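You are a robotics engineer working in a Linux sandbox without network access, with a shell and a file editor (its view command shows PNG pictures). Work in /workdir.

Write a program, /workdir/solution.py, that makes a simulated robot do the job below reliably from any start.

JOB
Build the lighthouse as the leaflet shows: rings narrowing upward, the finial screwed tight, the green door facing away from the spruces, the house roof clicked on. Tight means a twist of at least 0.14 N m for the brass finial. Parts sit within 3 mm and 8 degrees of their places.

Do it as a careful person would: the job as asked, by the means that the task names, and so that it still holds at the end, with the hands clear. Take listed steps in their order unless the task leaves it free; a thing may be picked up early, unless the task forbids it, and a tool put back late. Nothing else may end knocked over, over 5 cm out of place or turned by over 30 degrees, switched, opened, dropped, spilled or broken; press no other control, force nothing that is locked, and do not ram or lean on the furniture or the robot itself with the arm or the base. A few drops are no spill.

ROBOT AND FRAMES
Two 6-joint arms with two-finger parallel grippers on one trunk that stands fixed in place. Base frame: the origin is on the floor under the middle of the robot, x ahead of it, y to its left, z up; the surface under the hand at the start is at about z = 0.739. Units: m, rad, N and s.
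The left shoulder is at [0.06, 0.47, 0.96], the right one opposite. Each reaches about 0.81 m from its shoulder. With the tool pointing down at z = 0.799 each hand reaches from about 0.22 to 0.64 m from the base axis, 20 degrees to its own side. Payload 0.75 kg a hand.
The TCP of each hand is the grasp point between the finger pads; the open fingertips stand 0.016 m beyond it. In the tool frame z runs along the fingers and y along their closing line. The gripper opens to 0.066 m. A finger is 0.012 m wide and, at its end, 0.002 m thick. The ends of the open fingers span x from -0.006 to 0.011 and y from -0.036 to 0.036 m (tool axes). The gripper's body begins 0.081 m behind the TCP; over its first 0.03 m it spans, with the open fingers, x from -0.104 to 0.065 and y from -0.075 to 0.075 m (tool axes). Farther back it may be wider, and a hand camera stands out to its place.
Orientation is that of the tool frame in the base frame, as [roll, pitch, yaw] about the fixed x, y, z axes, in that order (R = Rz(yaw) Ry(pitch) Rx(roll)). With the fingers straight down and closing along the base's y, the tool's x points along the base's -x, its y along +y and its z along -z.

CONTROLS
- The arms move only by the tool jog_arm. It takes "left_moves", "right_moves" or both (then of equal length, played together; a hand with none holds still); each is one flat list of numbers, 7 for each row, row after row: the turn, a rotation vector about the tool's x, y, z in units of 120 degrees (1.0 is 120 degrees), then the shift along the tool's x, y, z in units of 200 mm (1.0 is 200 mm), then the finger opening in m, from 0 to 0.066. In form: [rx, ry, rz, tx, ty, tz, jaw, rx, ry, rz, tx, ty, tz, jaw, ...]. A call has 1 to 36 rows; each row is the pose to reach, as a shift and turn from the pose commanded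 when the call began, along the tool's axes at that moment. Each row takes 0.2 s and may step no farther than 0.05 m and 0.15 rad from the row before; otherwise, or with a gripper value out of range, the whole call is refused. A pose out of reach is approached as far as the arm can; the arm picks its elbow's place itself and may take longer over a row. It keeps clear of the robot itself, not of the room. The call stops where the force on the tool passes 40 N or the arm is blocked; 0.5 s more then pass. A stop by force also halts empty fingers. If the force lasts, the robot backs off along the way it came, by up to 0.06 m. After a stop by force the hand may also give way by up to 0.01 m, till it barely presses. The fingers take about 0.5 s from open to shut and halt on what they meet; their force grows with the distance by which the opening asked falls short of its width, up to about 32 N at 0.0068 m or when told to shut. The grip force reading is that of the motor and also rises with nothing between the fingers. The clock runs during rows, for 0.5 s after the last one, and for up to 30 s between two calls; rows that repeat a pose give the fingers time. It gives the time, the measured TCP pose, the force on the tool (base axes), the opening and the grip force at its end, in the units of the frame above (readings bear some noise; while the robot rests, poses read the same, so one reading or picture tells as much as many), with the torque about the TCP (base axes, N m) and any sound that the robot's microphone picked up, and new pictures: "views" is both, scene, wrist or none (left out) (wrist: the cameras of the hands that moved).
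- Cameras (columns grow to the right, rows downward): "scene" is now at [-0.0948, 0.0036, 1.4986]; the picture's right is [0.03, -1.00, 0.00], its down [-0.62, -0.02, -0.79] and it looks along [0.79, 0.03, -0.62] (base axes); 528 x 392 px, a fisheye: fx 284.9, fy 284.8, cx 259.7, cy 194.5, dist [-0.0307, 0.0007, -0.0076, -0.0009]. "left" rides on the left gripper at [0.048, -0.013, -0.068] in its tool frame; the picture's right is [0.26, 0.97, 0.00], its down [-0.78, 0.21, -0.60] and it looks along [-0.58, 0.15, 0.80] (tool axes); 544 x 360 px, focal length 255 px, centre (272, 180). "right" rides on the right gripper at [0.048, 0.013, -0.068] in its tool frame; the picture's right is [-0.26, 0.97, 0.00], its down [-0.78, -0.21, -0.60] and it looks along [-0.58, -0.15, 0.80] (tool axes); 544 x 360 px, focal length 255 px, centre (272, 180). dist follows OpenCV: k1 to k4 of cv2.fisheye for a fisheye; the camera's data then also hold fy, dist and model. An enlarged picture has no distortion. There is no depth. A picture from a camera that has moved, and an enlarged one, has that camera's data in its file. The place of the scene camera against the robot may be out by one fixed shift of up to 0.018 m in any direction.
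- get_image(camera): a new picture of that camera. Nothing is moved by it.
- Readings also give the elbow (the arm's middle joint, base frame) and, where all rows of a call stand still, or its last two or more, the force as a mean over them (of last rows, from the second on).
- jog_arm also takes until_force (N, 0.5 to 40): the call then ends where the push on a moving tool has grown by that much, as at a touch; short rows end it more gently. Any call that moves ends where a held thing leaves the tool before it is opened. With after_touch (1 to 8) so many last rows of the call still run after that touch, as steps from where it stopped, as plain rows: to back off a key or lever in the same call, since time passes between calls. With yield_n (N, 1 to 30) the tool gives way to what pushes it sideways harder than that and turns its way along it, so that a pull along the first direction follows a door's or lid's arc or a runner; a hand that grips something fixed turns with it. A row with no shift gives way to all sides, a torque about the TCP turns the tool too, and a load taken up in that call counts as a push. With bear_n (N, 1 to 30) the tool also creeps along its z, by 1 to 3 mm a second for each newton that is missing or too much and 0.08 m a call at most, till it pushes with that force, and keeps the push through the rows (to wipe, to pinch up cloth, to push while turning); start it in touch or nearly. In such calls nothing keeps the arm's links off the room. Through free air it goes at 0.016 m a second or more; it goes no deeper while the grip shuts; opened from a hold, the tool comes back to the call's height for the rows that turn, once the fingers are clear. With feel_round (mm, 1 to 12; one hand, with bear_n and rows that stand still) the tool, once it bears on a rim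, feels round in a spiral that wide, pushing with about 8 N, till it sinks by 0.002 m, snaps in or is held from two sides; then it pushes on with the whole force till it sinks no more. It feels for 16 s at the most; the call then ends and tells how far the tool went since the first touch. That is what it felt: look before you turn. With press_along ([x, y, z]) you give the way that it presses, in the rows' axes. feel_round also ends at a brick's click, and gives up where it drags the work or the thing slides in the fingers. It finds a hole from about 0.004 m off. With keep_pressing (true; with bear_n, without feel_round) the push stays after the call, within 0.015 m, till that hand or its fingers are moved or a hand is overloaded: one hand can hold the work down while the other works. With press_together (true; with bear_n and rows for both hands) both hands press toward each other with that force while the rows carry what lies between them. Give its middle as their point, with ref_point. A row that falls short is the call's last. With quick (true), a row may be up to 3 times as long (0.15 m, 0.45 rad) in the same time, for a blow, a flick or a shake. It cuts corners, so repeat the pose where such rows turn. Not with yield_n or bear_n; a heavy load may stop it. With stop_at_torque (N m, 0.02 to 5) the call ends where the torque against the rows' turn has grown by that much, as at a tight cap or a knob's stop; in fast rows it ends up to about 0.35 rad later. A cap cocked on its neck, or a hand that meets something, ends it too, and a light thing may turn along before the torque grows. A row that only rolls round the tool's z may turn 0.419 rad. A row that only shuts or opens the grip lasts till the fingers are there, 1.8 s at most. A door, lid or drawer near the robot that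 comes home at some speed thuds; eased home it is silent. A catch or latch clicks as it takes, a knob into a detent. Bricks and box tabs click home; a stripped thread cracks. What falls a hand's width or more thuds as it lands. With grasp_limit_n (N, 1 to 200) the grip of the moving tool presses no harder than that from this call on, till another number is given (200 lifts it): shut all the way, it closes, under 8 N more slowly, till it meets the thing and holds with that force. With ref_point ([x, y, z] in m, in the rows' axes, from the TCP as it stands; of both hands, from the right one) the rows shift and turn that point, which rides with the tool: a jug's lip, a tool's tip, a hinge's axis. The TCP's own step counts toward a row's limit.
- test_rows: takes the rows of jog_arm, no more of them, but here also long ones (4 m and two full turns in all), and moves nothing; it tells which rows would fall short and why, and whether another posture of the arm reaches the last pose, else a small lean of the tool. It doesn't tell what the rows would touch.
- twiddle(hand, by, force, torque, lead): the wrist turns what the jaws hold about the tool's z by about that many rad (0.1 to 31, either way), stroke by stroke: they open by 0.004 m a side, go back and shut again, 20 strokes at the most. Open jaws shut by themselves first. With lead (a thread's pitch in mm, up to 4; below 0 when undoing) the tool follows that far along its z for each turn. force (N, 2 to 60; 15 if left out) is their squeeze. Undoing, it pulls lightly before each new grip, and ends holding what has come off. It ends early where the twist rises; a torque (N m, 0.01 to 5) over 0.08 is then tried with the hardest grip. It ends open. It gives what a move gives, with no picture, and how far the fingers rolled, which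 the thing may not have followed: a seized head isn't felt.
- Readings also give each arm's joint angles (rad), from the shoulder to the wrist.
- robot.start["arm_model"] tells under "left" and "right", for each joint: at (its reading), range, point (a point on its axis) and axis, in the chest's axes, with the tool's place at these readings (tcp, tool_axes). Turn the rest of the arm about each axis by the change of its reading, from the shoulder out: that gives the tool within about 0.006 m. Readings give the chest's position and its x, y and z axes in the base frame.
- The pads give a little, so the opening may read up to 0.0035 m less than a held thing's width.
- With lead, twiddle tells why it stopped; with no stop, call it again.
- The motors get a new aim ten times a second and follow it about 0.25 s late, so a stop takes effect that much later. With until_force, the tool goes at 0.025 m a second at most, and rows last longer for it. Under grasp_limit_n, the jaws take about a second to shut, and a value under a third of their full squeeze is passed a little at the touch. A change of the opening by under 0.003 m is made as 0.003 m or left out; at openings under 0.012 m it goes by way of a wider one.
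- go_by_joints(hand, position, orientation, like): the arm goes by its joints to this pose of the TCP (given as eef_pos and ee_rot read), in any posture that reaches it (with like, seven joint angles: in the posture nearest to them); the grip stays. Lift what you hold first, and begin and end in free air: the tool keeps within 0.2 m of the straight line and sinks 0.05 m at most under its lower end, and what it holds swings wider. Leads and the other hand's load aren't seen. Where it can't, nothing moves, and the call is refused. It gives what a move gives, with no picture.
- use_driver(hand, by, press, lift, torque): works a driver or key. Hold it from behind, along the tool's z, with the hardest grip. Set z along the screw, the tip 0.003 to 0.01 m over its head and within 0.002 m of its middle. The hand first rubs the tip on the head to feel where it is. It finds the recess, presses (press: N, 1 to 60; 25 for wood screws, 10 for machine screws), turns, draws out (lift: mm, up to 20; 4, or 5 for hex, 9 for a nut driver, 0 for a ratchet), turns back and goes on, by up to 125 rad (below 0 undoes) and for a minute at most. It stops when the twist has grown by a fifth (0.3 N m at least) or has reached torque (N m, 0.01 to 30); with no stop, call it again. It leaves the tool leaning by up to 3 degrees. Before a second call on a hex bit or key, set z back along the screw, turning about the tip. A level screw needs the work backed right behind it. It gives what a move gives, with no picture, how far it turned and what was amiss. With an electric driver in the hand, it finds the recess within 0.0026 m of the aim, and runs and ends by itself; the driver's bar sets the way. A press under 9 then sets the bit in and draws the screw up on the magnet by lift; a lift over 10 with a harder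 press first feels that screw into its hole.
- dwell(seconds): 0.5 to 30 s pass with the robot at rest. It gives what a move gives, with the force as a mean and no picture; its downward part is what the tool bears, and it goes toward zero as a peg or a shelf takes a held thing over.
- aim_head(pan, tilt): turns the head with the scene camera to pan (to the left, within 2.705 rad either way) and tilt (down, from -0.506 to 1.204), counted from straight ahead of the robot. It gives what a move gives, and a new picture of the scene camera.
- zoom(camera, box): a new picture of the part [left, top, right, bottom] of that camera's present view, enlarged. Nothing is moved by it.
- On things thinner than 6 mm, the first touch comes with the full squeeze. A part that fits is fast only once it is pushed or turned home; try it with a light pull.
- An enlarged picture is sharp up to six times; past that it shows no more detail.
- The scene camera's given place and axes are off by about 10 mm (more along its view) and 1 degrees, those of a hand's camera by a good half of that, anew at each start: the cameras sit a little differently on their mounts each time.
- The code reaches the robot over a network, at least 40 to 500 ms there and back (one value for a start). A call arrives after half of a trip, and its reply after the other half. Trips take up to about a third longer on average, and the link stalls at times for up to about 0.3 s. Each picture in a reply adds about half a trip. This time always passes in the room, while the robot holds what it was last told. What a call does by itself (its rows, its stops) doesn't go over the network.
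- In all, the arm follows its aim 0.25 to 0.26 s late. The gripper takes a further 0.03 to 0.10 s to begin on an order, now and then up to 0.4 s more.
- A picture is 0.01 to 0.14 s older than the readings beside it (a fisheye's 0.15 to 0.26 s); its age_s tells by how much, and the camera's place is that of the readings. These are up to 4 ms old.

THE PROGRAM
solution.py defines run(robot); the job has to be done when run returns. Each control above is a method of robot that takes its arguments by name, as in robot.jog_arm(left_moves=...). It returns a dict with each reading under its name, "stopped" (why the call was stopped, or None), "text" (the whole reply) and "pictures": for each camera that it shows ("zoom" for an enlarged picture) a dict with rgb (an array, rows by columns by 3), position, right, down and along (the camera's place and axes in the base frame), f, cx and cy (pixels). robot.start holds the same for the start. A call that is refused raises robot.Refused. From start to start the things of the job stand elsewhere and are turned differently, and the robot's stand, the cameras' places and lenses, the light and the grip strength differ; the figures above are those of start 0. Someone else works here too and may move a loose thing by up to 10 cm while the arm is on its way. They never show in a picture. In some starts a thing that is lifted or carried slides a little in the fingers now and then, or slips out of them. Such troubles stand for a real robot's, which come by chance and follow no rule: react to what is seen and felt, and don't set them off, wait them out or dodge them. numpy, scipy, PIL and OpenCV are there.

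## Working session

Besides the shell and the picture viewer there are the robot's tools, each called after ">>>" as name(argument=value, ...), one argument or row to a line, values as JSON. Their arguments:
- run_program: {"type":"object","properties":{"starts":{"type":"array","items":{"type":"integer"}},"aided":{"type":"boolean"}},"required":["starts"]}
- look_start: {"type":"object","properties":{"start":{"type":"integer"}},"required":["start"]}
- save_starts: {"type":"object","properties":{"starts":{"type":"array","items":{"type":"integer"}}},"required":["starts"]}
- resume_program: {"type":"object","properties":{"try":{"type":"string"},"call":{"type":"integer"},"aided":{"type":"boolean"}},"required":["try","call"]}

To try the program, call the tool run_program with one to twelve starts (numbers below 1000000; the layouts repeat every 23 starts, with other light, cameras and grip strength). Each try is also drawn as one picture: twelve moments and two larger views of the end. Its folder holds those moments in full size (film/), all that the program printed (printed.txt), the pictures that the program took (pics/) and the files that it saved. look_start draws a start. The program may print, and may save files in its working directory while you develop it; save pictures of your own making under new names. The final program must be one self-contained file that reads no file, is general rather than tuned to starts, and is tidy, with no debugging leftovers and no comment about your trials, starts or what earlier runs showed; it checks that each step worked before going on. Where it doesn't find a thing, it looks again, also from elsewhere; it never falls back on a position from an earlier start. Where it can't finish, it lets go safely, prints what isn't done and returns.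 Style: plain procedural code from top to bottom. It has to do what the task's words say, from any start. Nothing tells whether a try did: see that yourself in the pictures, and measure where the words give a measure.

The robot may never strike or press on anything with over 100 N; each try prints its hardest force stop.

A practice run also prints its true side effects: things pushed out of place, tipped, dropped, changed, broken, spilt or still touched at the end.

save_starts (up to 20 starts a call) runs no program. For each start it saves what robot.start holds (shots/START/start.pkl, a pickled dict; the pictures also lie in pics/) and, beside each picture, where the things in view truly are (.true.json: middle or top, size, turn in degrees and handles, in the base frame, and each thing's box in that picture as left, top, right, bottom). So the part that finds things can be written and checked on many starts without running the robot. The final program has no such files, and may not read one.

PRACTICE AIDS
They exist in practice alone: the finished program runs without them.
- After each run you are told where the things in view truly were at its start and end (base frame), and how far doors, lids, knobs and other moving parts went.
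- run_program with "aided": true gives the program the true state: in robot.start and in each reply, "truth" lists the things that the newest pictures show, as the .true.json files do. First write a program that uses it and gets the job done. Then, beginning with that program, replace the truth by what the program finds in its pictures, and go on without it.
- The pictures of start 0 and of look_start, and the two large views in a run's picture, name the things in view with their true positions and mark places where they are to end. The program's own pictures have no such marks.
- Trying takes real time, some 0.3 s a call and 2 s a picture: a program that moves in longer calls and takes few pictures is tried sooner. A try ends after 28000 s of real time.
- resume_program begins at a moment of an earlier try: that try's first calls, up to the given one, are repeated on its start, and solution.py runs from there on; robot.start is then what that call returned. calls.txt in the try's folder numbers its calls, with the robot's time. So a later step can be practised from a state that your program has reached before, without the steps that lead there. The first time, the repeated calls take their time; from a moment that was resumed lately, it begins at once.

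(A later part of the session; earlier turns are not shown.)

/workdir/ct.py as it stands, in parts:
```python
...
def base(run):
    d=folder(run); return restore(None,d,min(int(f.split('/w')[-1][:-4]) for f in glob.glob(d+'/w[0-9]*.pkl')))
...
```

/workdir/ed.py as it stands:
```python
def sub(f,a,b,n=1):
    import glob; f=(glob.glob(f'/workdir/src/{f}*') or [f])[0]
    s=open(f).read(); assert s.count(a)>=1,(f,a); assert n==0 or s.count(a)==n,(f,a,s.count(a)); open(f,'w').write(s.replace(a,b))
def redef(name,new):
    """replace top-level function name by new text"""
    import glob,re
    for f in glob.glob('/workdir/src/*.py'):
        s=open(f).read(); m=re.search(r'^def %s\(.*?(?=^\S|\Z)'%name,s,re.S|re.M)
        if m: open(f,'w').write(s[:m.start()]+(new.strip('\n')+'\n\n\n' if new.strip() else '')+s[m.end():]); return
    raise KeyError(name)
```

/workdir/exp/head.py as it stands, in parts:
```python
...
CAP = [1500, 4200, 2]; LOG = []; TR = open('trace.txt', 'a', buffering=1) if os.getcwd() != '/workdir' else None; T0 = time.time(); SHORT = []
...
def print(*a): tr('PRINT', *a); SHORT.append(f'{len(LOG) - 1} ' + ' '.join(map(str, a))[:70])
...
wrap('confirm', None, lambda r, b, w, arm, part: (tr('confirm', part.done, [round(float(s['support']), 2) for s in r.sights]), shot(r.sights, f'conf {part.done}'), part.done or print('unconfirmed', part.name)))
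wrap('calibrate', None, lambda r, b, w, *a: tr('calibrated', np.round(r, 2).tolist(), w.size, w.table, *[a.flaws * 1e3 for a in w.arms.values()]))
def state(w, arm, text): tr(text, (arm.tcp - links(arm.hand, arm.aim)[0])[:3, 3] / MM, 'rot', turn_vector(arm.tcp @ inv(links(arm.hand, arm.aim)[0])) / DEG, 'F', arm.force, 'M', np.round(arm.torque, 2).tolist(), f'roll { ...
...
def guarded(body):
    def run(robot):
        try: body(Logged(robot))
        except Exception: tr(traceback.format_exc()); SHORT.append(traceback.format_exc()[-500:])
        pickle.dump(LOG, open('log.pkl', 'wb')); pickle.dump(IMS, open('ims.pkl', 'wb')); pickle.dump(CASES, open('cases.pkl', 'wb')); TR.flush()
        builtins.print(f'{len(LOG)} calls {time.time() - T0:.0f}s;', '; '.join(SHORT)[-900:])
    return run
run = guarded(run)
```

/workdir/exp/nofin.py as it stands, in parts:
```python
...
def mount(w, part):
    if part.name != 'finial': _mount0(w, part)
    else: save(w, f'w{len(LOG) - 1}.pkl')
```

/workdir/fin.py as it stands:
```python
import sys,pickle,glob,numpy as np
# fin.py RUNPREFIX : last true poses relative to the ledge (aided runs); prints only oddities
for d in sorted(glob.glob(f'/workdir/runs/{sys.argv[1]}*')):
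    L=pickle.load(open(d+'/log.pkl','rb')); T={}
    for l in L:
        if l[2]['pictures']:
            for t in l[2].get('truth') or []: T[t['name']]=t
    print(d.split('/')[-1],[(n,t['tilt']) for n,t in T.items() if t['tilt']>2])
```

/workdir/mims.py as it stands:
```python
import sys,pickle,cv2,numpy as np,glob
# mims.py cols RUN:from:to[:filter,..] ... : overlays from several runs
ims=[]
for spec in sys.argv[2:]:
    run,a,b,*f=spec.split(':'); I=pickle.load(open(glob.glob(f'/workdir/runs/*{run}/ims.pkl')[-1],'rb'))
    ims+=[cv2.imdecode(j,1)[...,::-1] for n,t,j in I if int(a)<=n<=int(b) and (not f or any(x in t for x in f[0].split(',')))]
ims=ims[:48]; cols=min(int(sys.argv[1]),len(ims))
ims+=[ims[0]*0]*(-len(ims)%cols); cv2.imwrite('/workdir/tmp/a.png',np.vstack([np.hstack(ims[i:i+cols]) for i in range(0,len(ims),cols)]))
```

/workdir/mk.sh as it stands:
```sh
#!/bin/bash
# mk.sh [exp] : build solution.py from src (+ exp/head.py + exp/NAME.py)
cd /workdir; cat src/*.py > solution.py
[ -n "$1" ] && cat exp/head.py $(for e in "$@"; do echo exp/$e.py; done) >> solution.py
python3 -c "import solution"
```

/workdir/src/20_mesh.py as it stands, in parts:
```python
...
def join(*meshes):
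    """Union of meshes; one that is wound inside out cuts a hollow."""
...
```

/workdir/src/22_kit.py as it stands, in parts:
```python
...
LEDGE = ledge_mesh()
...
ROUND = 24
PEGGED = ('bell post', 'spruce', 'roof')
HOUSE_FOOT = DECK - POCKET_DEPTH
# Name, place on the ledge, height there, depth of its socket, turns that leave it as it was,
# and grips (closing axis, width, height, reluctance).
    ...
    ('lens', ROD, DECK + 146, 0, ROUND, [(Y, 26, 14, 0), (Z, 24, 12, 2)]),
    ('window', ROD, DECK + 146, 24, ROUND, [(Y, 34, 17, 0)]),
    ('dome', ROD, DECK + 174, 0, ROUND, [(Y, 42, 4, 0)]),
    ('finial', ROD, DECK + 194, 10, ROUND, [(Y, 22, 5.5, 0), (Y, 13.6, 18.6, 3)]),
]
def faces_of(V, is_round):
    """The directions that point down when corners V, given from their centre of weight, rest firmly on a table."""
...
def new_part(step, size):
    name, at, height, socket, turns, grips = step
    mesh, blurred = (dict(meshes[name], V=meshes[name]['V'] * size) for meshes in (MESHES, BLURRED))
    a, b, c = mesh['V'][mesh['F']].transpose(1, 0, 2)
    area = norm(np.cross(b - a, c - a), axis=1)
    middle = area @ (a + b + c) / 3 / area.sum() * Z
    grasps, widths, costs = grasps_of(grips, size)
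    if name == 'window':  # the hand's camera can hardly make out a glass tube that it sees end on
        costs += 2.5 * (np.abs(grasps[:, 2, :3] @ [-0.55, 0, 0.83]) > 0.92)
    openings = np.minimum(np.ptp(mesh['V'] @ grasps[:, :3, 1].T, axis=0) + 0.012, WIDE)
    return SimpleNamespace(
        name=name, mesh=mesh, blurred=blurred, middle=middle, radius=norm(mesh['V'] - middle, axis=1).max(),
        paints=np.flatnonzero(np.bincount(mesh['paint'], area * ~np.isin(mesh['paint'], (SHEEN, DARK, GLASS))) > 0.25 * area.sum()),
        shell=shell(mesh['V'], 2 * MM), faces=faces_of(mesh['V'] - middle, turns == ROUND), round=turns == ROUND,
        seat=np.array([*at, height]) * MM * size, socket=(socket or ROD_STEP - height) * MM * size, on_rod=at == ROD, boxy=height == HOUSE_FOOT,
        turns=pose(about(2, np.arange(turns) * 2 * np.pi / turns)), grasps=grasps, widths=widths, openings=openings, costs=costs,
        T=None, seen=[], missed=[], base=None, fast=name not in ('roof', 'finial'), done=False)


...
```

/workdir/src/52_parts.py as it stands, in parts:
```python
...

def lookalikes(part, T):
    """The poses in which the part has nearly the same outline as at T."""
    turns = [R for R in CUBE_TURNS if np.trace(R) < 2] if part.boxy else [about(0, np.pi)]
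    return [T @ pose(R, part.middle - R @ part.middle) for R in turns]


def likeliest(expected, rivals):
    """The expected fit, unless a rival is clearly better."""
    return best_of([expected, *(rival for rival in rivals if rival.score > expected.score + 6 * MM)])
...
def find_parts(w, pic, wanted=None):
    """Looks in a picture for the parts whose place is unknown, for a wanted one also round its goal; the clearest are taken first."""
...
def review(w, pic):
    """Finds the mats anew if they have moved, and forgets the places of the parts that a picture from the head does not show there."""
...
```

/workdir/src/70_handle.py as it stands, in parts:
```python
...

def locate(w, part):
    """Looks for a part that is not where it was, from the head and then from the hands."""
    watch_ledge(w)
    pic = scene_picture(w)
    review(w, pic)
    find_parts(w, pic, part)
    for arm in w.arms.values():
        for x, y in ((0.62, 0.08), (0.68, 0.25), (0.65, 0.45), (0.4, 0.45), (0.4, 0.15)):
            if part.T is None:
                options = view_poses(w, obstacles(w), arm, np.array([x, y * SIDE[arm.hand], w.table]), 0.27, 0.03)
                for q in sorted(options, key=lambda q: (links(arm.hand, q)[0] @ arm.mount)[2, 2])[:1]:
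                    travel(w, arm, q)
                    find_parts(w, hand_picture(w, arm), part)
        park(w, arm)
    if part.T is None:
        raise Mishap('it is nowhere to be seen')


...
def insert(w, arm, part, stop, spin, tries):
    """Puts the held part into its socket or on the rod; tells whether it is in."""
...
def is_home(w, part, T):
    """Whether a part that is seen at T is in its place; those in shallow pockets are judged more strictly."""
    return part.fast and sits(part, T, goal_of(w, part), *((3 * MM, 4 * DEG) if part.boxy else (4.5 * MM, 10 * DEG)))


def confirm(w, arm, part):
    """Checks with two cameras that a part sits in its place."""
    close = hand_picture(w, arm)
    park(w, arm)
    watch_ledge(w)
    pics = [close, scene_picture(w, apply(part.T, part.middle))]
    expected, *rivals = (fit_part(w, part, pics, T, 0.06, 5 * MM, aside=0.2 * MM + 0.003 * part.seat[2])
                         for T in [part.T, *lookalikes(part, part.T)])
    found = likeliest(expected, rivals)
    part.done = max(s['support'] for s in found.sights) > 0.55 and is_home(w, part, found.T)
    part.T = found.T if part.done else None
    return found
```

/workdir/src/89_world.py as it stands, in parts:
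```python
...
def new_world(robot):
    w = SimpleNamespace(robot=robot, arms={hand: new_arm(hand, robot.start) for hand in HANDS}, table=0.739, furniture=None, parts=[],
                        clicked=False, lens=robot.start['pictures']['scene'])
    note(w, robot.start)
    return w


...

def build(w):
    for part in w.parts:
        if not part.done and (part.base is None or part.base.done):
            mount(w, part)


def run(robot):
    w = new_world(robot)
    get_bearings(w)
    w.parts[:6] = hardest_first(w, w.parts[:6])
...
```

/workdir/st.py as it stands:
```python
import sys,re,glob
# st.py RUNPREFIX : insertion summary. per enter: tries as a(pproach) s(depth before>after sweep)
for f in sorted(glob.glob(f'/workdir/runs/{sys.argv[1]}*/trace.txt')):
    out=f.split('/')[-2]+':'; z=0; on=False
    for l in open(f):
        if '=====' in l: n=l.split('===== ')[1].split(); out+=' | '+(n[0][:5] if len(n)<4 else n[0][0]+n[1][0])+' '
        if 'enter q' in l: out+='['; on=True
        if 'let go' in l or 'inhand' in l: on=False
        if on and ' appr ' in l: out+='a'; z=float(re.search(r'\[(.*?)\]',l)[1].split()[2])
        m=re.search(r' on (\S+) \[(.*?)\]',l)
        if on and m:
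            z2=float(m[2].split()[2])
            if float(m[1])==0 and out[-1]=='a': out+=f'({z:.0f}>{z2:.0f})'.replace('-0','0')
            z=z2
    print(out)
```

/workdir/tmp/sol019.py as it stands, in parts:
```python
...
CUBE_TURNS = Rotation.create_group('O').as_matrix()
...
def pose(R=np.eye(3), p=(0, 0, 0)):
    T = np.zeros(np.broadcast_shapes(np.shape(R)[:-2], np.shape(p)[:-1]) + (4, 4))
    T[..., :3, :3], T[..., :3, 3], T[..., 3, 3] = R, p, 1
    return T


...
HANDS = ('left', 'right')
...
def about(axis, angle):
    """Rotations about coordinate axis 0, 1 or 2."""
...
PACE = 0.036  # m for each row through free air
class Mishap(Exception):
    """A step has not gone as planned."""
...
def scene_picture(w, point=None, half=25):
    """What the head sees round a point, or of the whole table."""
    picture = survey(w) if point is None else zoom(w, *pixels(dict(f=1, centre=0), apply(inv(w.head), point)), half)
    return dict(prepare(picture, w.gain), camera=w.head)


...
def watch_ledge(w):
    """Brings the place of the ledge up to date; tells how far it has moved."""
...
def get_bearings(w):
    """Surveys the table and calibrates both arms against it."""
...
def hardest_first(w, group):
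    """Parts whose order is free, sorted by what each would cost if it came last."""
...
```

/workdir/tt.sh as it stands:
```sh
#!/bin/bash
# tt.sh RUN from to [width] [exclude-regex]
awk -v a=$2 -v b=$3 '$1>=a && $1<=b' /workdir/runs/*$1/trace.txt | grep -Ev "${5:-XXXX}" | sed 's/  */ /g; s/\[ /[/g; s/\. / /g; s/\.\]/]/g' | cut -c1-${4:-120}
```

```bash
cd /workdir && cat > tmp/e.py <<'EOF'
import sys; sys.path.insert(0,'/workdir')
from ed import *
sub('22',"PEGGED = ('bell post', 'spruce', 'roof')\n","PEGGED = ('bell post', 'spruce', 'roof')\nREVERSIBLE = ('lens', 'window')\n")
redef('lookalikes','''
def lookalikes(part, T):
    """The poses in which the part has nearly the same outline as at T."""
    turns = [about(2, np.pi / 8) if part.name in REVERSIBLE else about(0, np.pi)]
    if part.boxy:
        turns = [R for R in CUBE_TURNS if np.trace(R) < 2]
    return [T @ pose(R, part.middle - R @ part.middle) for R in turns]
''')
sub('22',"    return SimpleNamespace(\n        name=name,","    faces = [face for face in faces_of(mesh['V'] - middle, turns == ROUND) if face[2] < 0.9 or name not in REVERSIBLE]\n    return SimpleNamespace(\n        name=name,")
sub('22',"faces=faces_of(mesh['V'] - middle, turns == ROUND),","faces=faces,")
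sub('70',"""    part.done = max(s['support'] for s in found.sights) > 0.55 and is_home(w, part, found.T)
    part.T = found.T if part.done else None
""","""    shown = max(s['support'] for s in found.sights) > 0.55
    part.done = shown and is_home(w, part, found.T)
    part.T = found.T if part.done or shown and found is not expected else None
""")
EOF
python3 tmp/e.py; ./mk.sh nofin; cat src/55_calibrate.py; for s in 2 4 6 9; do grep "=====" runs/020_start$s/trace.txt | awk '{printf "%s:%s ", $1, $NF}'; echo; done
```

```text
# ---------------------------------------------------------------- calibration

LENS_FLAWS = [0.012, 0.008, 0.003]  # spreads of a picture's centre (rad) and scale


def adjusted(camera, x):
    """A camera's pose, nudged by x[:6] and skewed so that it takes in the flaws x[6:9] of its lens."""
    return nudged(camera, x) @ pose(np.eye(3) + np.outer(x[6:9], Z))


def finger_screen(arm, gap):
    return fingers_mesh(gap), inv(arm.mount)


def find_mount(arm, pics):
    """Corrects the place of a hand's camera by where it sees the open fingers."""
    mesh, T = finger_screen(arm, WIDE)
    given = arm.mount
    shift = np.median([(inv(slide(dict(pic), mesh, T, 16 * MM, 32 * MM)[1]) - given)[:3, 3] for pic in pics[::4]], axis=0)
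    sights = [dict(pic=pic, mesh=mesh, count=60, place=lambda x: inv(nudged(given, x))) for pic in pics]
    arm.mount = nudged(given, fit(sights, [6 * MM] * 3 + [0.006] * 3, (12, 8, 5, 3), [*shift, 0, 0, 0])[0])


def calibrate(w, rounds):
    """Makes the cameras, the arms' flaws and the places of ledge and mats agree with all pictures.

    rounds holds, for each hand, where the ledge stood and the pictures taken by head and hand meanwhile.
    """
    spreads = dict(height=[0.012], size=[0.03], things=[0.02, 0.02, 0.05] * 4, scene=[0.015] * 6 + LENS_FLAWS,
                   **{hand: [2 * MM] * 3 + [0.01] * 3 + LENS_FLAWS + list(FLAWS) for hand in HANDS})
    sigma = np.concatenate(list(spreads.values()))
    at = dict(zip(spreads, np.split(np.arange(len(sigma)), np.cumsum([len(v) for v in spreads.values()]))))
    things = [*w.mats, *(ledge for ledge, _ in rounds)]

    def thing(k, x):
        return scaled(shifted(level_nudge(things[k], x[at['things']][3 * k:]), Z * x[0]), 1 + x[1])

    def mount(hand, x):
        return adjusted(w.arms[hand].mount, x[at[hand]])

    def camera(pic, x):
        if 'hand' not in pic:
            return adjusted(w.head, x[at['scene']])
        return true_pose(pic['hand'], pic['angles'], x[at[pic['hand']]][9:]) @ mount(pic['hand'], x)

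    sights = []
    for ledge, (_, pics) in enumerate(rounds, 2):
        for pic in pics:
            own, screens = at[pic.get('hand', 'scene')], []
            if 'hand' in pic:
                screens = [finger_screen(w.arms[pic['hand']], pic['gap'])]
                sights.append(dict(pic=pic, mesh=screens[0][0], free=own[:9], count=60,
                                   place=lambda x, pic=pic: inv(mount(pic['hand'], x))))
            for k, mesh in ((0, PAD), (1, PAD), (ledge, LEDGE), (ledge, MAST)):
                sights.append(dict(pic=pic, mesh=mesh, others=screens, free=[0, 1, *at['things'][3 * k:3 * k + 3], *own],
                                   count=250 if mesh is LEDGE else 100,
                                   place=lambda x, pic=pic, k=k: inv(camera(pic, x)) @ thing(k, x)))
    x = fit(sights, sigma, (44, 28, 16, 10, 6, 4, 3))[0]
    w.mats, w.ledge, w.head = [thing(0, x), thing(1, x)], thing(3, x), adjusted(w.head, x[at['scene']])
    w.size, w.table = w.ledge[2, 2], w.ledge[2, 3]
    for hand, arm in w.arms.items():
        arm.flaws, arm.mount = x[at[hand]][9:], mount(hand, x)
    return [s['support'] for s in sights if s['mesh'] is LEDGE]


def view_poses(w, room, arm, point, distance, margin):
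    """Joint angles, with margin to spare all round, from which a hand's camera sees point past the fingers."""
    bearing = np.arctan2(*(point - SHOULDER[arm.hand])[1::-1])
    heading, lean, roll = np.array(list(itertools.product((-40, 0, 40), (0, 25, 50), (0, -45, 45, -90, 90, -150, 150)))).T * DEG
    T = tool(point, bearing + heading, lean, roll)
    T = shifted(T, -T[:, :3, :3] @ apply(arm.mount, distance * unit(Z - 0.25 * Y)))
    q = joints_for(arm.hand, T)
    q = q[(leeway(q) > 0.1) & (T[:, 2, 3] > w.table + 0.11 + margin)]
    return q[clearance(w, room, arm.hand, q, WIDE, enough=margin) >= margin]


def hand_picture(w, arm):
    picture = w.robot.get_image(camera=arm.hand)['pictures'][arm.hand]
    return dict(prepare(picture, arm.gain), hand=arm.hand, angles=arm.angles, gap=arm.gap, camera=arm.tcp @ arm.mount,
                screens=[finger_screen(arm, arm.gap)])


def look_round(w, arm):
    """Pictures of the ledge and of the arm's own mat, from postures that differ as much as they can, well away from the rod."""
    berth = lathe([(0, 0), (100, 0), (100, ROD_TOP), (0, ROD_TOP)], BRASS, ROD)
    room = cKDTree(np.concatenate([w.furniture, apply(w.ledge, shell(berth['V'], 5 * MM))]))
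    shots = []
    for T, count in ((w.ledge, 8), (w.mats[HANDS.index(arm.hand)], 4)):
        options = np.concatenate([view_poses(w, room, arm, T[:3, 3], distance, 0.045) for distance in (0.24, 0.31, 0.38)])
        chosen = [options[0]]
        while len(chosen) < count:
            chosen.append(options[norm((options[:, None] - chosen) * [3, 2, 2, 1, 1, 0.5], axis=2).min(1).argmax()])
        for q in sorted(chosen, key=lambda q: q[5], reverse=bool(shots)):
            travel(w, arm, q, room)
            shots.append(hand_picture(w, arm))
    park(w, arm)
    return shots


def get_bearings(w):
    """Surveys the table and calibrates both arms against it."""
    for arm in w.arms.values():
        park(w, arm)
    w.robot.aim_head(pan=0.0, tilt=0.9)
    note(w, w.robot.dwell(seconds=1.0))
    scene, rounds = find_furniture(w, survey(w)), []
    for arm in w.arms.values():
        shots = look_round(w, arm)
        while watch_ledge(w) > 3 * MM:
            scene = find_furniture(w, survey(w))
            shots = look_round(w, arm)
        find_mount(arm, shots)
        gain = np.median([stone_gain(pic, inv(pic['camera']) @ w.ledge) for pic in shots[:8]], axis=0)
        arm.gain = gain / gain[1]
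        rounds.append((w.ledge, [scene, *(dict(pic, rgb=pic['rgb'] * np.float32(arm.gain)) for pic in shots)]))
    w.supports = calibrate(w, rounds)
    scene = scene_picture(w)
    w.leaflet = find_leaflet(scene, w.ledge)
    w.tabletop = find_tabletop(scene, w.leaflet)
    w.furniture = furniture(w)
    w.parts = new_kit(w.size)
    find_parts(w, scene)


88:206s 189:419s 260:532s 304:601s 351:679s 390:752s 419:799s 457:863s 623:1542s 659:1643s 693:1733s 727:1824s 762:1915s 799:2021s 832:2094s 865:2185s 899:2257s 933:2333s 982:2472s 
84:192s 144:300s 193:396s 265:515s 322:595s 389:704s 423:765s 463:833s 529:926s 561:1009s 606:1113s 640:1194s 673:1280s 706:1370s 769:1588s 801:1661s 835:1745s 869:1830s 939:2257s 
84:201s 385:764s 419:824s 452:880s 486:952s 517:1015s 550:1093s 584:1159s 657:1311s 692:1406s 727:1500s 759:1579s 794:1657s 831:1763s 864:1860s 895:1956s 948:2191s 981:2298s 1053:2639s 
85:232s 171:408s 202:451s 234:500s 269:553s 300:599s 334:650s 368:705s 402:754s 457:874s 489:948s 526:1033s 559:1100s 592:1185s 626:1258s 663:1321s 695:1404s 728:1487s 761:1550s 
```

```bash
cd /workdir && grep -h calibrated runs/019*/trace.txt runs/020*/trace.txt | cut -c1-130; cat > tmp/e.py <<'EOF'
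import sys; sys.path.insert(0,'/workdir')
from ed import *
sub('55',"""    w.mats, w.ledge, w.head = [thing""","""    if any(np.median([s['support'] for s in sights if s['mesh'] is LEDGE and s['pic'].get('hand') == hand]) < 0.5 for hand in HANDS):
        raise Mishap('the cameras do not agree on the ledge')
    w.mats, w.ledge, w.head = [thing""")
sub('55',"""    return [s['support'] for s in sights if s['mesh'] is LEDGE]
""","")
sub('55',"w.supports = calibrate","calibrate")
sub('55',"""        arm.gain = gain / gain[1]
        rounds.append((w.ledge, [scene, *(dict(pic, rgb=pic['rgb'] * np.float32(arm.gain)) for pic in shots)]))""",
"""        arm.gain = arm.gain * gain / gain[1]
        rounds.append((w.ledge, [scene, *(dict(pic, rgb=pic['rgb'] * np.float32(gain / gain[1])) for pic in shots)]))""")
sub('55',"""    find_parts(w, scene)
""","""    find_parts(w, scene)
    w.parts[:6] = hardest_first(w, w.parts[:6])
""")
sub('exp/head.py',"np.round(r, 2).tolist(), w.size","w.size")
sub('22',"[(Y, 34, 17, 0)]","[(Y, 34, 17, 0), (Z, 28, 14, 4)]")
sub('22',"(Y, 13.6, 18.6, 3)]","(Y, 13.6, 18.6, 3), (Z, 25, 12.5, 5)]")
redef('build','''
def build(w):
    """Mounts the parts that are not yet in place, in their order, and then looks the model over."""
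    for part in w.parts:
        if not part.done and (part.base is None or part.base.done):
            mount(w, part)
    watch_ledge(w)
    review(w, scene_picture(w))
''')
redef('run','''
def run(robot):
    w = new_world(robot)
    for _ in range(3):
        try:
            if not w.parts:
                get_bearings(w)
            if not all(part.done for part in w.parts):
                build(w)
        except (Mishap, robot.Refused) as trouble:
            print(trouble)
    left = [part.name for part in w.parts if not part.done] if w.parts else ['all parts']
    print('Not in place or not fast: ' + ', '.join(left) if left else 'The lighthouse is built.')
''')
EOF
python3 tmp/e.py; cat > exp/full.py <<'EOF'
CAP[:] = [2200, 5000, 2]
EOF
./mk.sh full; python3 tmp/reg.py confirm 019,020 window,lens
```

```text
73 calibrated [0.93, 0.8, 0.83, 0.8, 0.8, 0.81, 0.72, 0.79, 0.72, 0.75, 0.0, 0.8, 0.0, 0.94, 0.73, 0.73, 0.76, 0.76, 0.77, 0.7, 0.
74 calibrated [0.9, 0.88, 0.78, 0.82, 0.82, 0.76, 0.76, 0.81, 0.74, 0.8, 0.69, 0.7, 0.0, 0.91, 0.78, 0.77, 0.76, 0.73, 0.81, 0.83,
74 calibrated [0.89, 0.74, 0.73, 0.72, 0.7, 0.75, 0.81, 0.7, 0.75, 0.63, 0.0, 0.68, 0.0, 0.88, 0.79, 0.78, 0.77, 0.79, 0.82, 0.77,
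73 calibrated [0.91, 0.73, 0.67, 0.79, 0.71, 0.81, 0.73, 0.74, 0.73, 0.71, 0.69, 0.65, 0.0, 0.91, 0.71, 0.73, 0.69, 0.67, 0.68, 0.
77 calibrated [0.9, 0.9, 0.89, 0.83, 0.88, 0.91, 0.83, 0.79, 0.79, 0.0, 0.79, 0.72, 0.0, 0.91, 0.75, 0.68, 0.7, 0.71, 0.72, 0.74, 
73 calibrated [0.92, 0.78, 0.77, 0.68, 0.88, 0.85, 0.83, 0.91, 0.69, 0.78, 0.0, 0.79, 0.0, 0.92, 0.69, 0.85, 0.76, 0.74, 0.8, 0.83
73 calibrated [0.92, 0.75, 0.9, 0.79, 0.8, 0.75, 0.82, 0.7, 0.73, 0.7, 0.77, 0.69, 0.0, 0.92, 0.72, 0.83, 0.77, 0.77, 0.82, 0.87, 
74 calibrated [0.92, 0.78, 0.92, 0.83, 0.81, 0.79, 0.76, 0.8, 0.71, 0.63, 0.81, 0.72, 0.0, 0.91, 0.76, 0.71, 0.69, 0.74, 0.75, 0.8
_start0 718 lens 0.85/0.91 d[-1.4  0.3  2.1]  [-1.  1.  3.  1. -0.]
_start4 864 lens 0.86/0.90 d[-0.8  0.8  1.7]  [-0.  1.  2.  1. -0.]
_start6 976 lens 0.84/0.88 d[-0.8  0.3  2.2]  [-1. -0.  2.  1.  0.]
_start9 723 lens 0.89/0.87 d[-0.9 -0.2  1.7]  [-1. -1.  1.  1.  0.]
_start9 756 window 0.73/0.81 d[-0.5  0.1  0.3]  [-2.  2.  0.  4. -0.]
lens 0.85/0.91 0.86/0.90 0.87/0.90 0.86/0.90 0.84/0.88 0.89/0.87
window 0.81/0.88 0.74/0.90 0.73/0.82 0.88/0.90 0.79/0.84 0.73/0.81
```

```bash
cd /workdir && cat > tmp/e.py <<'EOF'
import sys; sys.path.insert(0,'/workdir')
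from ed import *
sub('89',"""                locate(w, part)
                part.done = is_home(w, part, part.T)
            if part.done:
                break
            if part.name == 'finial'""","""                locate(w, part)
            if part.seen and is_home(w, part, part.T):
                part.done = True
            elif part.name == 'finial'""")
sub('89',"""    for arm in w.arms.values():
        arm.pace = PACE / 3""","""    part.fast |= w.clicked and part.name == 'roof'
    for arm in w.arms.values():
        arm.pace = PACE / 3""")
EOF
python3 tmp/e.py; ./mk.sh full
```

```text
(no output)
```

>>> run_program(
  starts=[1,8,10,11],
  aided=true,
)

```text
start 1: the program ran to its end; ended at 2430 s after 1219 calls; force stops 0; side effects: lh dome is still touched; lh finial is still touched; picture: runs/021_start1/film.png
truly, at the start (base frame, m): granite ledge middle [0.47, -0.033, 0.844], turned -170.0 degrees; tower plinth middle [0.463, 0.292, 0.759], turned 22.0 degrees; large red ring middle [0.561, 0.297, 0.763], turned 175.0 degrees; large white ring middle [0.4, 0.394, 0.763], turned 41.0 degrees; medium red ring middle [0.613, 0.159, 0.755], turned 167.0 degrees; medium white ring middle [0.379, 0.287, 0.756], turned -101.0 degrees; small red ring middle [0.567, 0.428, 0.755], turned 16.0 degrees; small white ring middle [0.501, 0.182, 0.763], turned -150.0 degrees; railed gallery middle [0.51, 0.372, 0.763], turned -87.0 degrees; amber lens middle [0.368, -0.304, 0.747], turned 19.0 degrees; lantern window middle [0.376, -0.356, 0.749], turned -31.0 degrees; lantern dome middle [0.632, 0.264, 0.763], turned -148.0 degrees; keeper house middle [0.556, -0.192, 0.77], turned -79.0 degrees; brick chimney middle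 [0.399, -0.404, 0.752], turned -21.0 degrees; oil shed middle [0.678, -0.26, 0.754], turned -21.0 degrees; toy spruce middle [0.63, -0.159, 0.771], turned -32.0 degrees
truly, at the end (base frame, m): granite ledge middle [0.359, 0.027, 0.844], turned -145.0 degrees; tower plinth middle [0.438, 0.045, 0.763], turned 35.0 degrees; large red ring middle [0.438, 0.045, 0.779], turned 41.0 degrees; large white ring middle [0.438, 0.045, 0.798], turned -92.0 degrees; medium red ring middle [0.438, 0.045, 0.818], turned 143.0 degrees; medium white ring middle [0.438, 0.045, 0.838], turned -29.0 degrees; small red ring middle [0.438, 0.045, 0.858], turned -176.0 degrees; small white ring middle [0.439, 0.045, 0.878], turned -160.0 degrees; railed gallery middle [0.438, 0.046, 0.897], turned -171.0 degrees; amber lens middle [0.438, 0.045, 0.908], turned 176.0 degrees; lantern window middle [0.439, 0.045, 0.91], turned 90.0 degrees; lantern dome middle [0.438, 0.046, 0.932], turned -172.0 degrees; keeper house middle [0.337, 0.043, 0.769], turned -145.0 degrees; oil shed middle [0.27, 0.01, 0.77], turned 35.0 degrees; toy spruce middle [0.383, -0.025, 0.781], turned 31.0 degrees; toy spruce middle [0.295, -0.045, 0.781], turned -70.0 degrees
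1220 calls 5021s; 102 bell post: stopped in row 28 (right hand): the held thing left the too; 123 ledge moved 134.9; 136 ledge moved 61.4; 08, in send
    reply = note(w, w.robot.jog_arm(**{arm.hand + '_moves': np.ravel(rows).tolist()}, **options))
                    ~~~~~~~~~~~~~~~^^^^^^^^^^^^^^^^^^^^^^^^^^^^^^^^^^^^^^^^^^^^^^^^^^^^^^^^^^^^^
  File "solution.py", line 2110, in f
    if len(LOG) > CAP[0] or t - T0 > CAP[1] or sum('NOT DONE' in x for x in SHORT) >= CAP[2]: raise SystemError('cap')
                                                                                              ^^^^^^^^^^^^^^^^^^^^^^^^
SystemError: cap

start 8: the program ran to its end; ended at 2632 s after 1279 calls; force stops 0; side effects: none; picture: runs/021_start8/film.png
truly, at the start (base frame, m): granite ledge middle [0.5, -0.133, 0.848], turned -97.0 degrees; tower plinth middle [0.439, 0.104, 0.765], turned -94.0 degrees; large red ring middle [0.518, 0.142, 0.769], turned -153.0 degrees; large white ring middle [0.449, 0.31, 0.763], turned 142.0 degrees; medium red ring middle [0.59, 0.041, 0.762], turned -110.0 degrees; medium white ring middle [0.379, 0.211, 0.752], turned -54.0 degrees; small red ring middle [0.618, 0.308, 0.761], turned -5.0 degrees; small white ring middle [0.413, 0.044, 0.752], turned -83.0 degrees; railed gallery middle [0.531, 0.253, 0.768], turned -94.0 degrees; amber lens middle [0.343, -0.315, 0.754], turned -11.0 degrees; lantern window middle [0.304, -0.461, 0.755], turned -111.0 degrees; lantern dome middle [0.619, 0.209, 0.768], turned -126.0 degrees; keeper house middle [0.471, -0.305, 0.776], turned 33.0 degrees; brick chimney middle [0.349, -0.408, 0.758], turned 116.0 degrees; oil shed middle [0.433, -0.57, 0.756], turned 168.0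 degrees; toy spruce middle [0.611, -0.283, 0.777], turned -154.0 degrees
truly, at the end (base frame, m): granite ledge middle [0.411, -0.144, 0.848], turned -52.0 degrees; large red ring middle [0.389, -0.069, 0.784], turned 104.0 degrees; large white ring middle [0.389, -0.068, 0.803], turned 34.0 degrees; medium red ring middle [0.388, -0.069, 0.822], turned -141.0 degrees; medium white ring middle [0.389, -0.069, 0.842], turned -138.0 degrees; small red ring middle [0.389, -0.07, 0.861], turned -68.0 degrees; railed gallery middle [0.389, -0.069, 0.9], turned -91.0 degrees; amber lens middle [0.389, -0.069, 0.91], turned 15.0 degrees; lantern window middle [0.388, -0.068, 0.912], turned -177.0 degrees; lantern dome middle [0.389, -0.069, 0.934], turned -135.0 degrees; keeper house middle [0.398, -0.168, 0.775], turned -52.0 degrees; brick chimney middle [0.399, -0.168, 0.815], turned -142.0 degrees; oil shed middle [0.432, -0.23, 0.775], turned 129.0 degrees; toy spruce middle [0.461, -0.119, 0.786], turned -133.0 degrees; toy spruce middle [0.487, -0.155, 0.786], turned -19.0 degrees; toy spruce middle [0.485, -0.203, 0.786], turned 178.0 degrees
1280 calls 4800s; 101 ledge moved 4.9; 456 plinth: no grasp leads to its place; 477 plinth: no grasp leads to its place; 1010 dome: it is not where it was; 1129 finial: stopped in row 8 (right hand): the held thing left the tool; t; 1279 The lighthouse is built.

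start 10: the program ran to its end; ended at 4153 s after 1892 calls; force stops 0; side effects: none; picture: runs/021_start10/film.png
truly, at the start (base frame, m): granite ledge middle [0.572, 0.049, 0.842], turned 90.0 degrees; tower plinth middle [0.396, 0.229, 0.749], turned 112.0 degrees; large red ring middle [0.522, 0.373, 0.762], turned -88.0 degrees; large white ring middle [0.408, 0.517, 0.745], turned 162.0 degrees; medium red ring middle [0.63, 0.351, 0.762], turned 177.0 degrees; medium white ring middle [0.4, 0.376, 0.762], turned -71.0 degrees; small red ring middle [0.626, 0.488, 0.762], turned 165.0 degrees; small white ring middle [0.524, 0.293, 0.762], turned -88.0 degrees; railed gallery middle [0.519, 0.452, 0.761], turned -88.0 degrees; amber lens middle [0.446, -0.298, 0.763], turned -179.0 degrees; lantern window middle [0.443, -0.196, 0.765], turned -88.0 degrees; lantern dome middle [0.531, 0.233, 0.744], turned -173.0 degrees; keeper house middle [0.451, -0.125, 0.769], turned 175.0 degrees; brick chimney middle [0.377, -0.134, 0.751], turned -168.0 degrees; oil shed middle [0.567, -0.367, 0.749], turned -76.0 degrees; toy spruce middle [0.631, -0.124, 0.775], turned -88.0 degrees
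truly, at the end (base frame, m): granite ledge middle [0.37, 0.072, 0.842], turned 55.0 degrees; tower plinth middle [0.303, 0.028, 0.761], turned 131.0 degrees; large red ring middle [0.303, 0.029, 0.777], turned 114.0 degrees; large white ring middle [0.303, 0.028, 0.796], turned 145.0 degrees; medium red ring middle [0.302, 0.028, 0.816], turned -5.0 degrees; medium white ring middle [0.303, 0.028, 0.836], turned -50.0 degrees; small red ring middle [0.303, 0.028, 0.856], turned 57.0 degrees; railed gallery middle [0.303, 0.028, 0.895], turned -148.0 degrees; lantern dome middle [0.303, 0.028, 0.93], turned -169.0 degrees; keeper house middle [0.397, 0.066, 0.768], turned 55.0 degrees; oil shed middle [0.448, 0.119, 0.768], turned 55.0 degrees; toy spruce middle [0.358, 0.15, 0.779], turned -75.0 degrees; toy spruce middle [0.33, 0.114, 0.779], turned -68.0 degrees; toy spruce middle [0.406, 0.162, 0.779], turned -168.0 degrees; fog bell middle [0.38, -0.007, 0.773], turned -119.0 degrees; house roof middle [0.397, 0.066, 0.793], turned -125.0 degrees
1893 calls 5009s; grasp leads to its place; 1635 finial: it is nowhere to be seen; 1654 finial: no grasp leads to its place; 1657 NOT DONE finial; 1699 house: the grasp missed; 1721 house: no grasp leads to its place; 1736 house: no grasp leads to its place; 1769 house: no grasp leads to its place; 1796 house: no grasp leads to its place; 1829 house: no grasp leads to its place; 1874 house: it is not where it was; 08, in send
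    reply = note(w, w.robot.jog_arm(**{arm.hand + '_moves': np.ravel(rows).tolist()}, **options))
                    ~~~~~~~~~~~~~~~^^^^^^^^^^^^^^^^^^^^^^^^^^^^^^^^^^^^^^^^^^^^^^^^^^^^^^^^^^^^^
  File "solution.py", line 2110, in f
    if len(LOG) > CAP[0] or t - T0 > CAP[1] or sum('NOT DONE' in x for x in SHORT) >= CAP[2]: raise SystemError('cap')
                                                                                              ^^^^^^^^^^^^^^^^^^^^^^^^
SystemError: cap

start 11: the program ran to its end; ended at 2209 s after 1074 calls; force stops 0; side effects: none; picture: runs/021_start11/film.png
truly, at the start (base frame, m): granite ledge middle [0.477, -0.054, 0.859], turned -1.0 degrees; tower plinth middle [0.408, 0.177, 0.77], turned -18.0 degrees; large red ring middle [0.53, 0.26, 0.774], turned -93.0 degrees; large white ring middle [0.416, 0.358, 0.774], turned 86.0 degrees; medium red ring middle [0.604, 0.231, 0.774], turned 60.0 degrees; medium white ring middle [0.411, 0.268, 0.774], turned 112.0 degrees; small red ring middle [0.678, 0.335, 0.767], turned 93.0 degrees; small white ring middle [0.58, 0.109, 0.756], turned 16.0 degrees; railed gallery middle [0.536, 0.343, 0.774], turned -93.0 degrees; amber lens middle [0.316, -0.362, 0.758], turned 36.0 degrees; lantern window middle [0.34, -0.248, 0.76], turned -118.0 degrees; lantern dome middle [0.508, 0.148, 0.774], turned -7.0 degrees; keeper house middle [0.461, -0.298, 0.782], turned -111.0 degrees; brick chimney middle [0.352, -0.373, 0.763], turned -78.0 degrees; oil shed middle [0.549, -0.515, 0.759], turned -167.0 degrees; toy spruce middle [0.513, -0.166, 0.765], turned 157.0 degrees
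truly, at the end (base frame, m): granite ledge middle [0.391, -0.015, 0.859], turned 2.0 degrees; tower plinth middle [0.311, 0.014, 0.774], turned 2.0 degrees; large red ring middle [0.311, 0.013, 0.79], turned -99.0 degrees; large white ring middle [0.311, 0.014, 0.811], turned 93.0 degrees; medium red ring middle [0.311, 0.013, 0.832], turned 59.0 degrees; medium white ring middle [0.311, 0.014, 0.853], turned -35.0 degrees; small red ring middle [0.311, 0.013, 0.874], turned -31.0 degrees; railed gallery middle [0.311, 0.014, 0.915], turned -156.0 degrees; lantern window middle [0.31, 0.012, 0.928], turned -29.0 degrees; lantern dome middle [0.311, 0.013, 0.952], turned -21.0 degrees; keeper house middle [0.403, -0.042, 0.781], turned 1.0 degrees; oil shed middle [0.479, -0.052, 0.781], turned 2.0 degrees; toy spruce middle [0.489, 0.01, 0.793], turned 131.0 degrees; toy spruce middle [0.448, 0.043, 0.793], turned -44.0 degrees; toy spruce middle [0.4, 0.044, 0.793], turned -48.0 degrees; fog bell middle [0.33, -0.074, 0.786], turned -68.0 degrees
1075 calls 3519s; 108 spruce: a pose was out of reach; 115 ledge moved 5.8; 117 spruce: it is not where it was; 548 large red ring: stopped in row 5 (left hand): the held thing left the ; 550 left arm: stopped in row 1 (left hand): the held thing left the tool; ; 665 medium red ring: a pose was out of reach; 1074 The lighthouse is built.
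```

```bash
cd /workdir; for s in 1 8 10 11; do echo; echo == $s; grep "=====" runs/021_start$s/trace.txt | awk '{printf "%s%s:%s ", substr($3,1,2), $1, $NF}'; done; echo; python3 st.py 021; python3 fin.py 021; grep PRINT runs/021_start10/trace.txt | cut -c1-100
```

```text
== 1
be83:193s sh183:386s ho265:528s sp295:573s sp329:626s sp377:714s ro440:835s ch472:893s pl510:955s la543:1044s la577:1131s me610:1202s me643:1276s sm746:1667s sm798:1911s ga830:1992s le864:2124s wi909:2261s do940:2369s fi975:2481s 
== 8
sh86:220s sp173:387s be207:439s sp242:501s ho281:577s sp344:676s ro378:737s ch417:800s pl454:855s la529:1008s la683:1431s me716:1509s me762:1619s sm795:1691s sm839:1876s ga870:1959s le913:2158s wi947:2272s do1008:2640s fi1067:2838s 
== 10
sp86:209s sh177:382s ho207:428s sp282:571s be340:685s sp373:748s ro408:822s ch912:1926s pl945:1979s la978:2053s la1013:2158s me1053:2289s me1092:2438s sm1141:2602s sm1174:2698s ga1208:2792s le1244:2902s wi1280:3010s do1333:3359s fi1367:3443s ho1669:4234s 
== 11
sp85:211s sp193:419s sh279:580s sp325:662s ho358:720s be390:769s ro432:845s ch464:895s pl502:956s la534:1034s la604:1208s me639:1304s me688:1409s sm722:1502s sm782:1644s ga814:1715s le848:1819s wi880:1914s do914:2084s fi949:2193s 
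021_start1: | bell [a(-2>-4) | shed [a(-1>-1)a(-1>-1)a(-1>-2)[a(1>0)a(0>0)a(0>-1)a(0>-2) | house [a | spruc [a(-1>-3) | spruc [a(-1>-2)a(0>0)a(-3>-4) | spruc [a(0>0)a(0>-1)a(-1>-2)[a(-2>-6) | roof [a(-1>-4) | chimn [a(-1>0) | plint [a | lr [a(-1>-1) | lw [a | mr [a | mw [a(11>9)a(9>-1)a(0>0)[a(1>-1)[a(-1>-2)[a[a(0>-3) | sr [a(5>3)a(3>3)a(2>2)[a(-2>-7) | sw [a | galle [a(-1>-5) | lens [a[a | windo [a | dome [a | finia [a
021_start10: | spruc [a[a | shed [a | house [aa(-1>-2)a(-1>-5)[a | spruc [a(0>0)a(1>1)a(1>0)[a(-1>-2) | bell [a(-2>-5) | spruc [a | roof [aa(-1>-2)[a[a[a[a[a[a[a[a(4>3)a(3>3)a(2>2)[a(4>4)a(4>4)a(2>3)a(4>4)[a(4>4)a(4>4)a(4>4)a(4>4)a(3>3)a(5>5)a(2>2)[a(2>2)a(2>1)a(2>2)[a[a(4>4)a(4>4)a(4>4)[a(4>4)a(4>4)a(4>2)a(4>3)[a(4>2)a(4>4)a(2>2)a(4>4)a(3>3)a(4>4)a(2>2)[a(5>5)a(5>4)a(2>2)[a[a(4>4)a(4>4)a(0>-2)[a(4>4)a(5>4)a(3>-2) | chimn [a | plint [a | lr [a(-1>-3) | lw [a(0>0)a(-2>-3) | mr [a(0>-2) | mw [aa(-1>-2)a | sr [a | sw [a | galle [a(2>1) | lens [a | windo [a(1>1)a(0>0)a(1>0)[a(-1>-1) | dome [a | finia [a | house 
021_start11: | spruc [a[a(-2>-7) | spruc [a(0>-1)a(0>0)a(0>0)[a[a(-1>-1) | shed [aa(-1>-1)a(-2>-3) | spruc [a(-2>-6) | house [a | bell [a(1>1)a(0>-2) | roof [a | chimn [a(-6>-8) | plint [a | lr [a | lw [a | mr [a | mw [a | sr [a[a[a | sw [a | galle [a | lens [a | windo [a(0>0) | dome [a | finia [a(0>0)
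021_start8: | shed [a[aa(-1>-3) | spruc [a(-2>-2) | bell [a(-1>-2) | spruc [a(-1>-1)a | house [a(-1>-2)a(-1>-1)a(-1>-1)[a | spruc [a(-2>-6) | roof [a | chimn [a | plint [a | lr [a(0>-2)[a(8>-2)[a(7>-3)a(-3>-5)[aa(-1>-3)a(-3>-6)[a | lw [a | mr [a[a(0>-2) | mw [a(-1>-4) | sr [aa(11>-2)a(-3>-6) | sw [a | galle [a(1>1)a(1>0)a | lens [a | windo [a(0>0)a(-1>0)a(-1>-1)[a | dome [a(-1>-2)a | finia [a(2>0)a(2>-1)a(-2>-5)
021_start1 []
021_start10 []
021_start11 []
021_start8 []
113 PRINT ledge moved 82.0
247 PRINT unconfirmed house
479 PRINT roof: it does not go in
545 PRINT roof: it cannot be put down as it is held
547 PRINT right arm: it cannot be put down as it is held
548 PRINT right arm: it cannot be put down as it is held
689 PRINT roof: it does not go in
828 PRINT roof: it does not go in
1398 PRINT finial: it is not on the stud
1444 PRINT finial: it is nowhere to be seen
1487 PRINT finial: it is nowhere to be seen
1530 PRINT finial: it is nowhere to be seen
1573 PRINT finial: it is nowhere to be seen
1592 PRINT finial: no grasp leads to its place
1635 PRINT finial: it is nowhere to be seen
1654 PRINT finial: no grasp leads to its place
1657 PRINT NOT DONE finial
1699 PRINT house: the grasp missed
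1721 PRINT house: no grasp leads to its place
1736 PRINT house: no grasp leads to its place
1769 PRINT house: no grasp leads to its place
1796 PRINT house: no grasp leads to its place
1829 PRINT house: no grasp leads to its place
1874 PRINT house: it is not where it was
```

```bash
cd /workdir && ./tt.sh 021_start10 408 456 110; python3 mims.py 8 021_start10:408:600:insp,hand,roof
```

```text
408 sits True [-0 0.5 0.1] [-0.2 0.2 -44.6]
408 confirm True [0.88, 0.78]
408 ===== roof 822s
408 plan roof 3.0 g1.3r-15>-15G0
410 inspect [-2.7 -1.5 1.6] [-0 -0 -0.4] 0.89 tilt 0
410 plan roof 2.8 g1.3r-22>-22G0
416 grip 0.0 () gap 42.9 off [-0.1 0.1 -0.1] F [-4.1 -1.4 1.4]
417 on 15.0 [238.2 -331.3 -3.3] lag -0.9 F [-1 1.2 -2.4]
418 on 25.0 [237.4 -331.5 21.3] lag -1.4 F [0.3 0 -3.2]
420 inhand [-0.3 -0.1 0.8] [0 -0 0.4] 0.89
420 seat [0.3 -0.4 0.8] [0.2 0.1 -0 ] [(90, 0.87), (58, 0.74)]
422 inhand [0.1 -0 -0 ] [0 0.1 0.1] 0.89
422 seat [1.1 0.3 0.1] [0.1 0.3 0.1] [(66, 0.78), (48, 0.76)]
422 enter q [1.01, 0.87, 1.01, -0.02, 0.86, 0.04] give 1.48
425 appr [0.7 1.5 3.1] aim [0 0] rot [0.1 0.2 0.2] F [-3.4 -5.1 0.8]
426 on -3.0 [1.1 0.4 -1.2] lag -0.7 F [0.9 1.1 0.7]
427 on -3.0 [1 0.6 -2.3] lag 1.2 F [0.3 2.4 10.5]
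430 appr [0.2 1.9 3 ] aim [-0.3 1.2] rot [-0.1 -0.1 -0.1] F [-2.5 -4.8 1 ]
431 on -3.0 [-0.5 2.1 -0.8] lag -0.3 F [0.7 1.1 2.9]
432 on 0.0 [0.2 0.3 -2.5] lag -2.0 F [-1.8 -3 -0.4]
433 on -3.0 [0.1 -0.8 -5.6] lag -2.2 F [1.9 1.5 0.8]
434 on -5.9 [0.5 -0 -6.6] lag 2.8 F [-1.4 0 5.2]
435 on -5.9 [0.9 0.7 -6.7] lag 8.5 F [-2.9 -3.5 9.4]
436 on -5.9 [1.4 1.5 -7.3] lag 13.9 F [-7.9 -10.2 16 ]
437 on -6.0 [2.9 3.7 -7.3] lag 19.8 F [-6.6 -11 17.4]
438 on -6.0 [4.2 5.3 -7.4] lag 25.8 F [-6.8 -10 19.5]
439 on -6.1 [5.6 7.5 -7.6] lag 31.7 F [-4.6 -5.3 20.1]
440 on -6.1 [6.2 8.7 -7.4] lag 38.0 F [-5.9 -10.5 21.6]
441 on -6.2 [9.7 13.6 -8.4] lag 43.2 F [-4.9 -7.5 23.3]
442 on -6.3 [11.8 16.9 -9.2] lag 48.7 F [-3.9 -5.1 23.3]
443 on -6.4 [13.6 19.4 -10.6] lag 53.7 F [-2.6 -3.1 22.8]
444 on -6.5 [9.6 12.7 -40 ] lag 30.8 F [-3.2 -3.4 21.3]
445 on 57.8 [-0.5 -0.2 -19 ] lag -6.0 F [-0.4 -0.4 -2.9]
446 inhand [0 0 0] [0 -0 -0] 0.11
446 seat [0.9 1.9 -0 ] [-0.7 0.7 0.3] [(92, 0.25), (104, 0.74)]
448 inhand [0 0 0] [0 -0 -0] 0.10
448 seat [0.4 1 0.6] [-0.2 0.2 -0 ] [(53, 0.13), (65, 0.61)]
448 enter q [1.01, 0.89, 0.99, -0.01, 0.88, 0.03] give 1.47
451 appr [-0.1 0.5 3 ] aim [0 0] rot [0.2 -0.3 0 ] F [-0.1 0.2 0.4]
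452 on -3.0 [-0.3 -0.6 -2.5] lag -2.0 F [-1.7 -3.7 0.3]
453 on -2.9 [-0.2 -1.5 -5.6] lag -2.2 F [-1.2 -1 0.4]
454 on -5.9 [-0.6 -2.2 -9 ] lag 0.3 F [0.7 0.5 1.4]
455 on -5.9 [-0.5 -1.9 -15.1] lag 0.1 F [0.9 0.7 0.8]
456 on 32.5 [0.8 -0.7 16.5] lag -0.8 F [0.4 0 -3.3]
```

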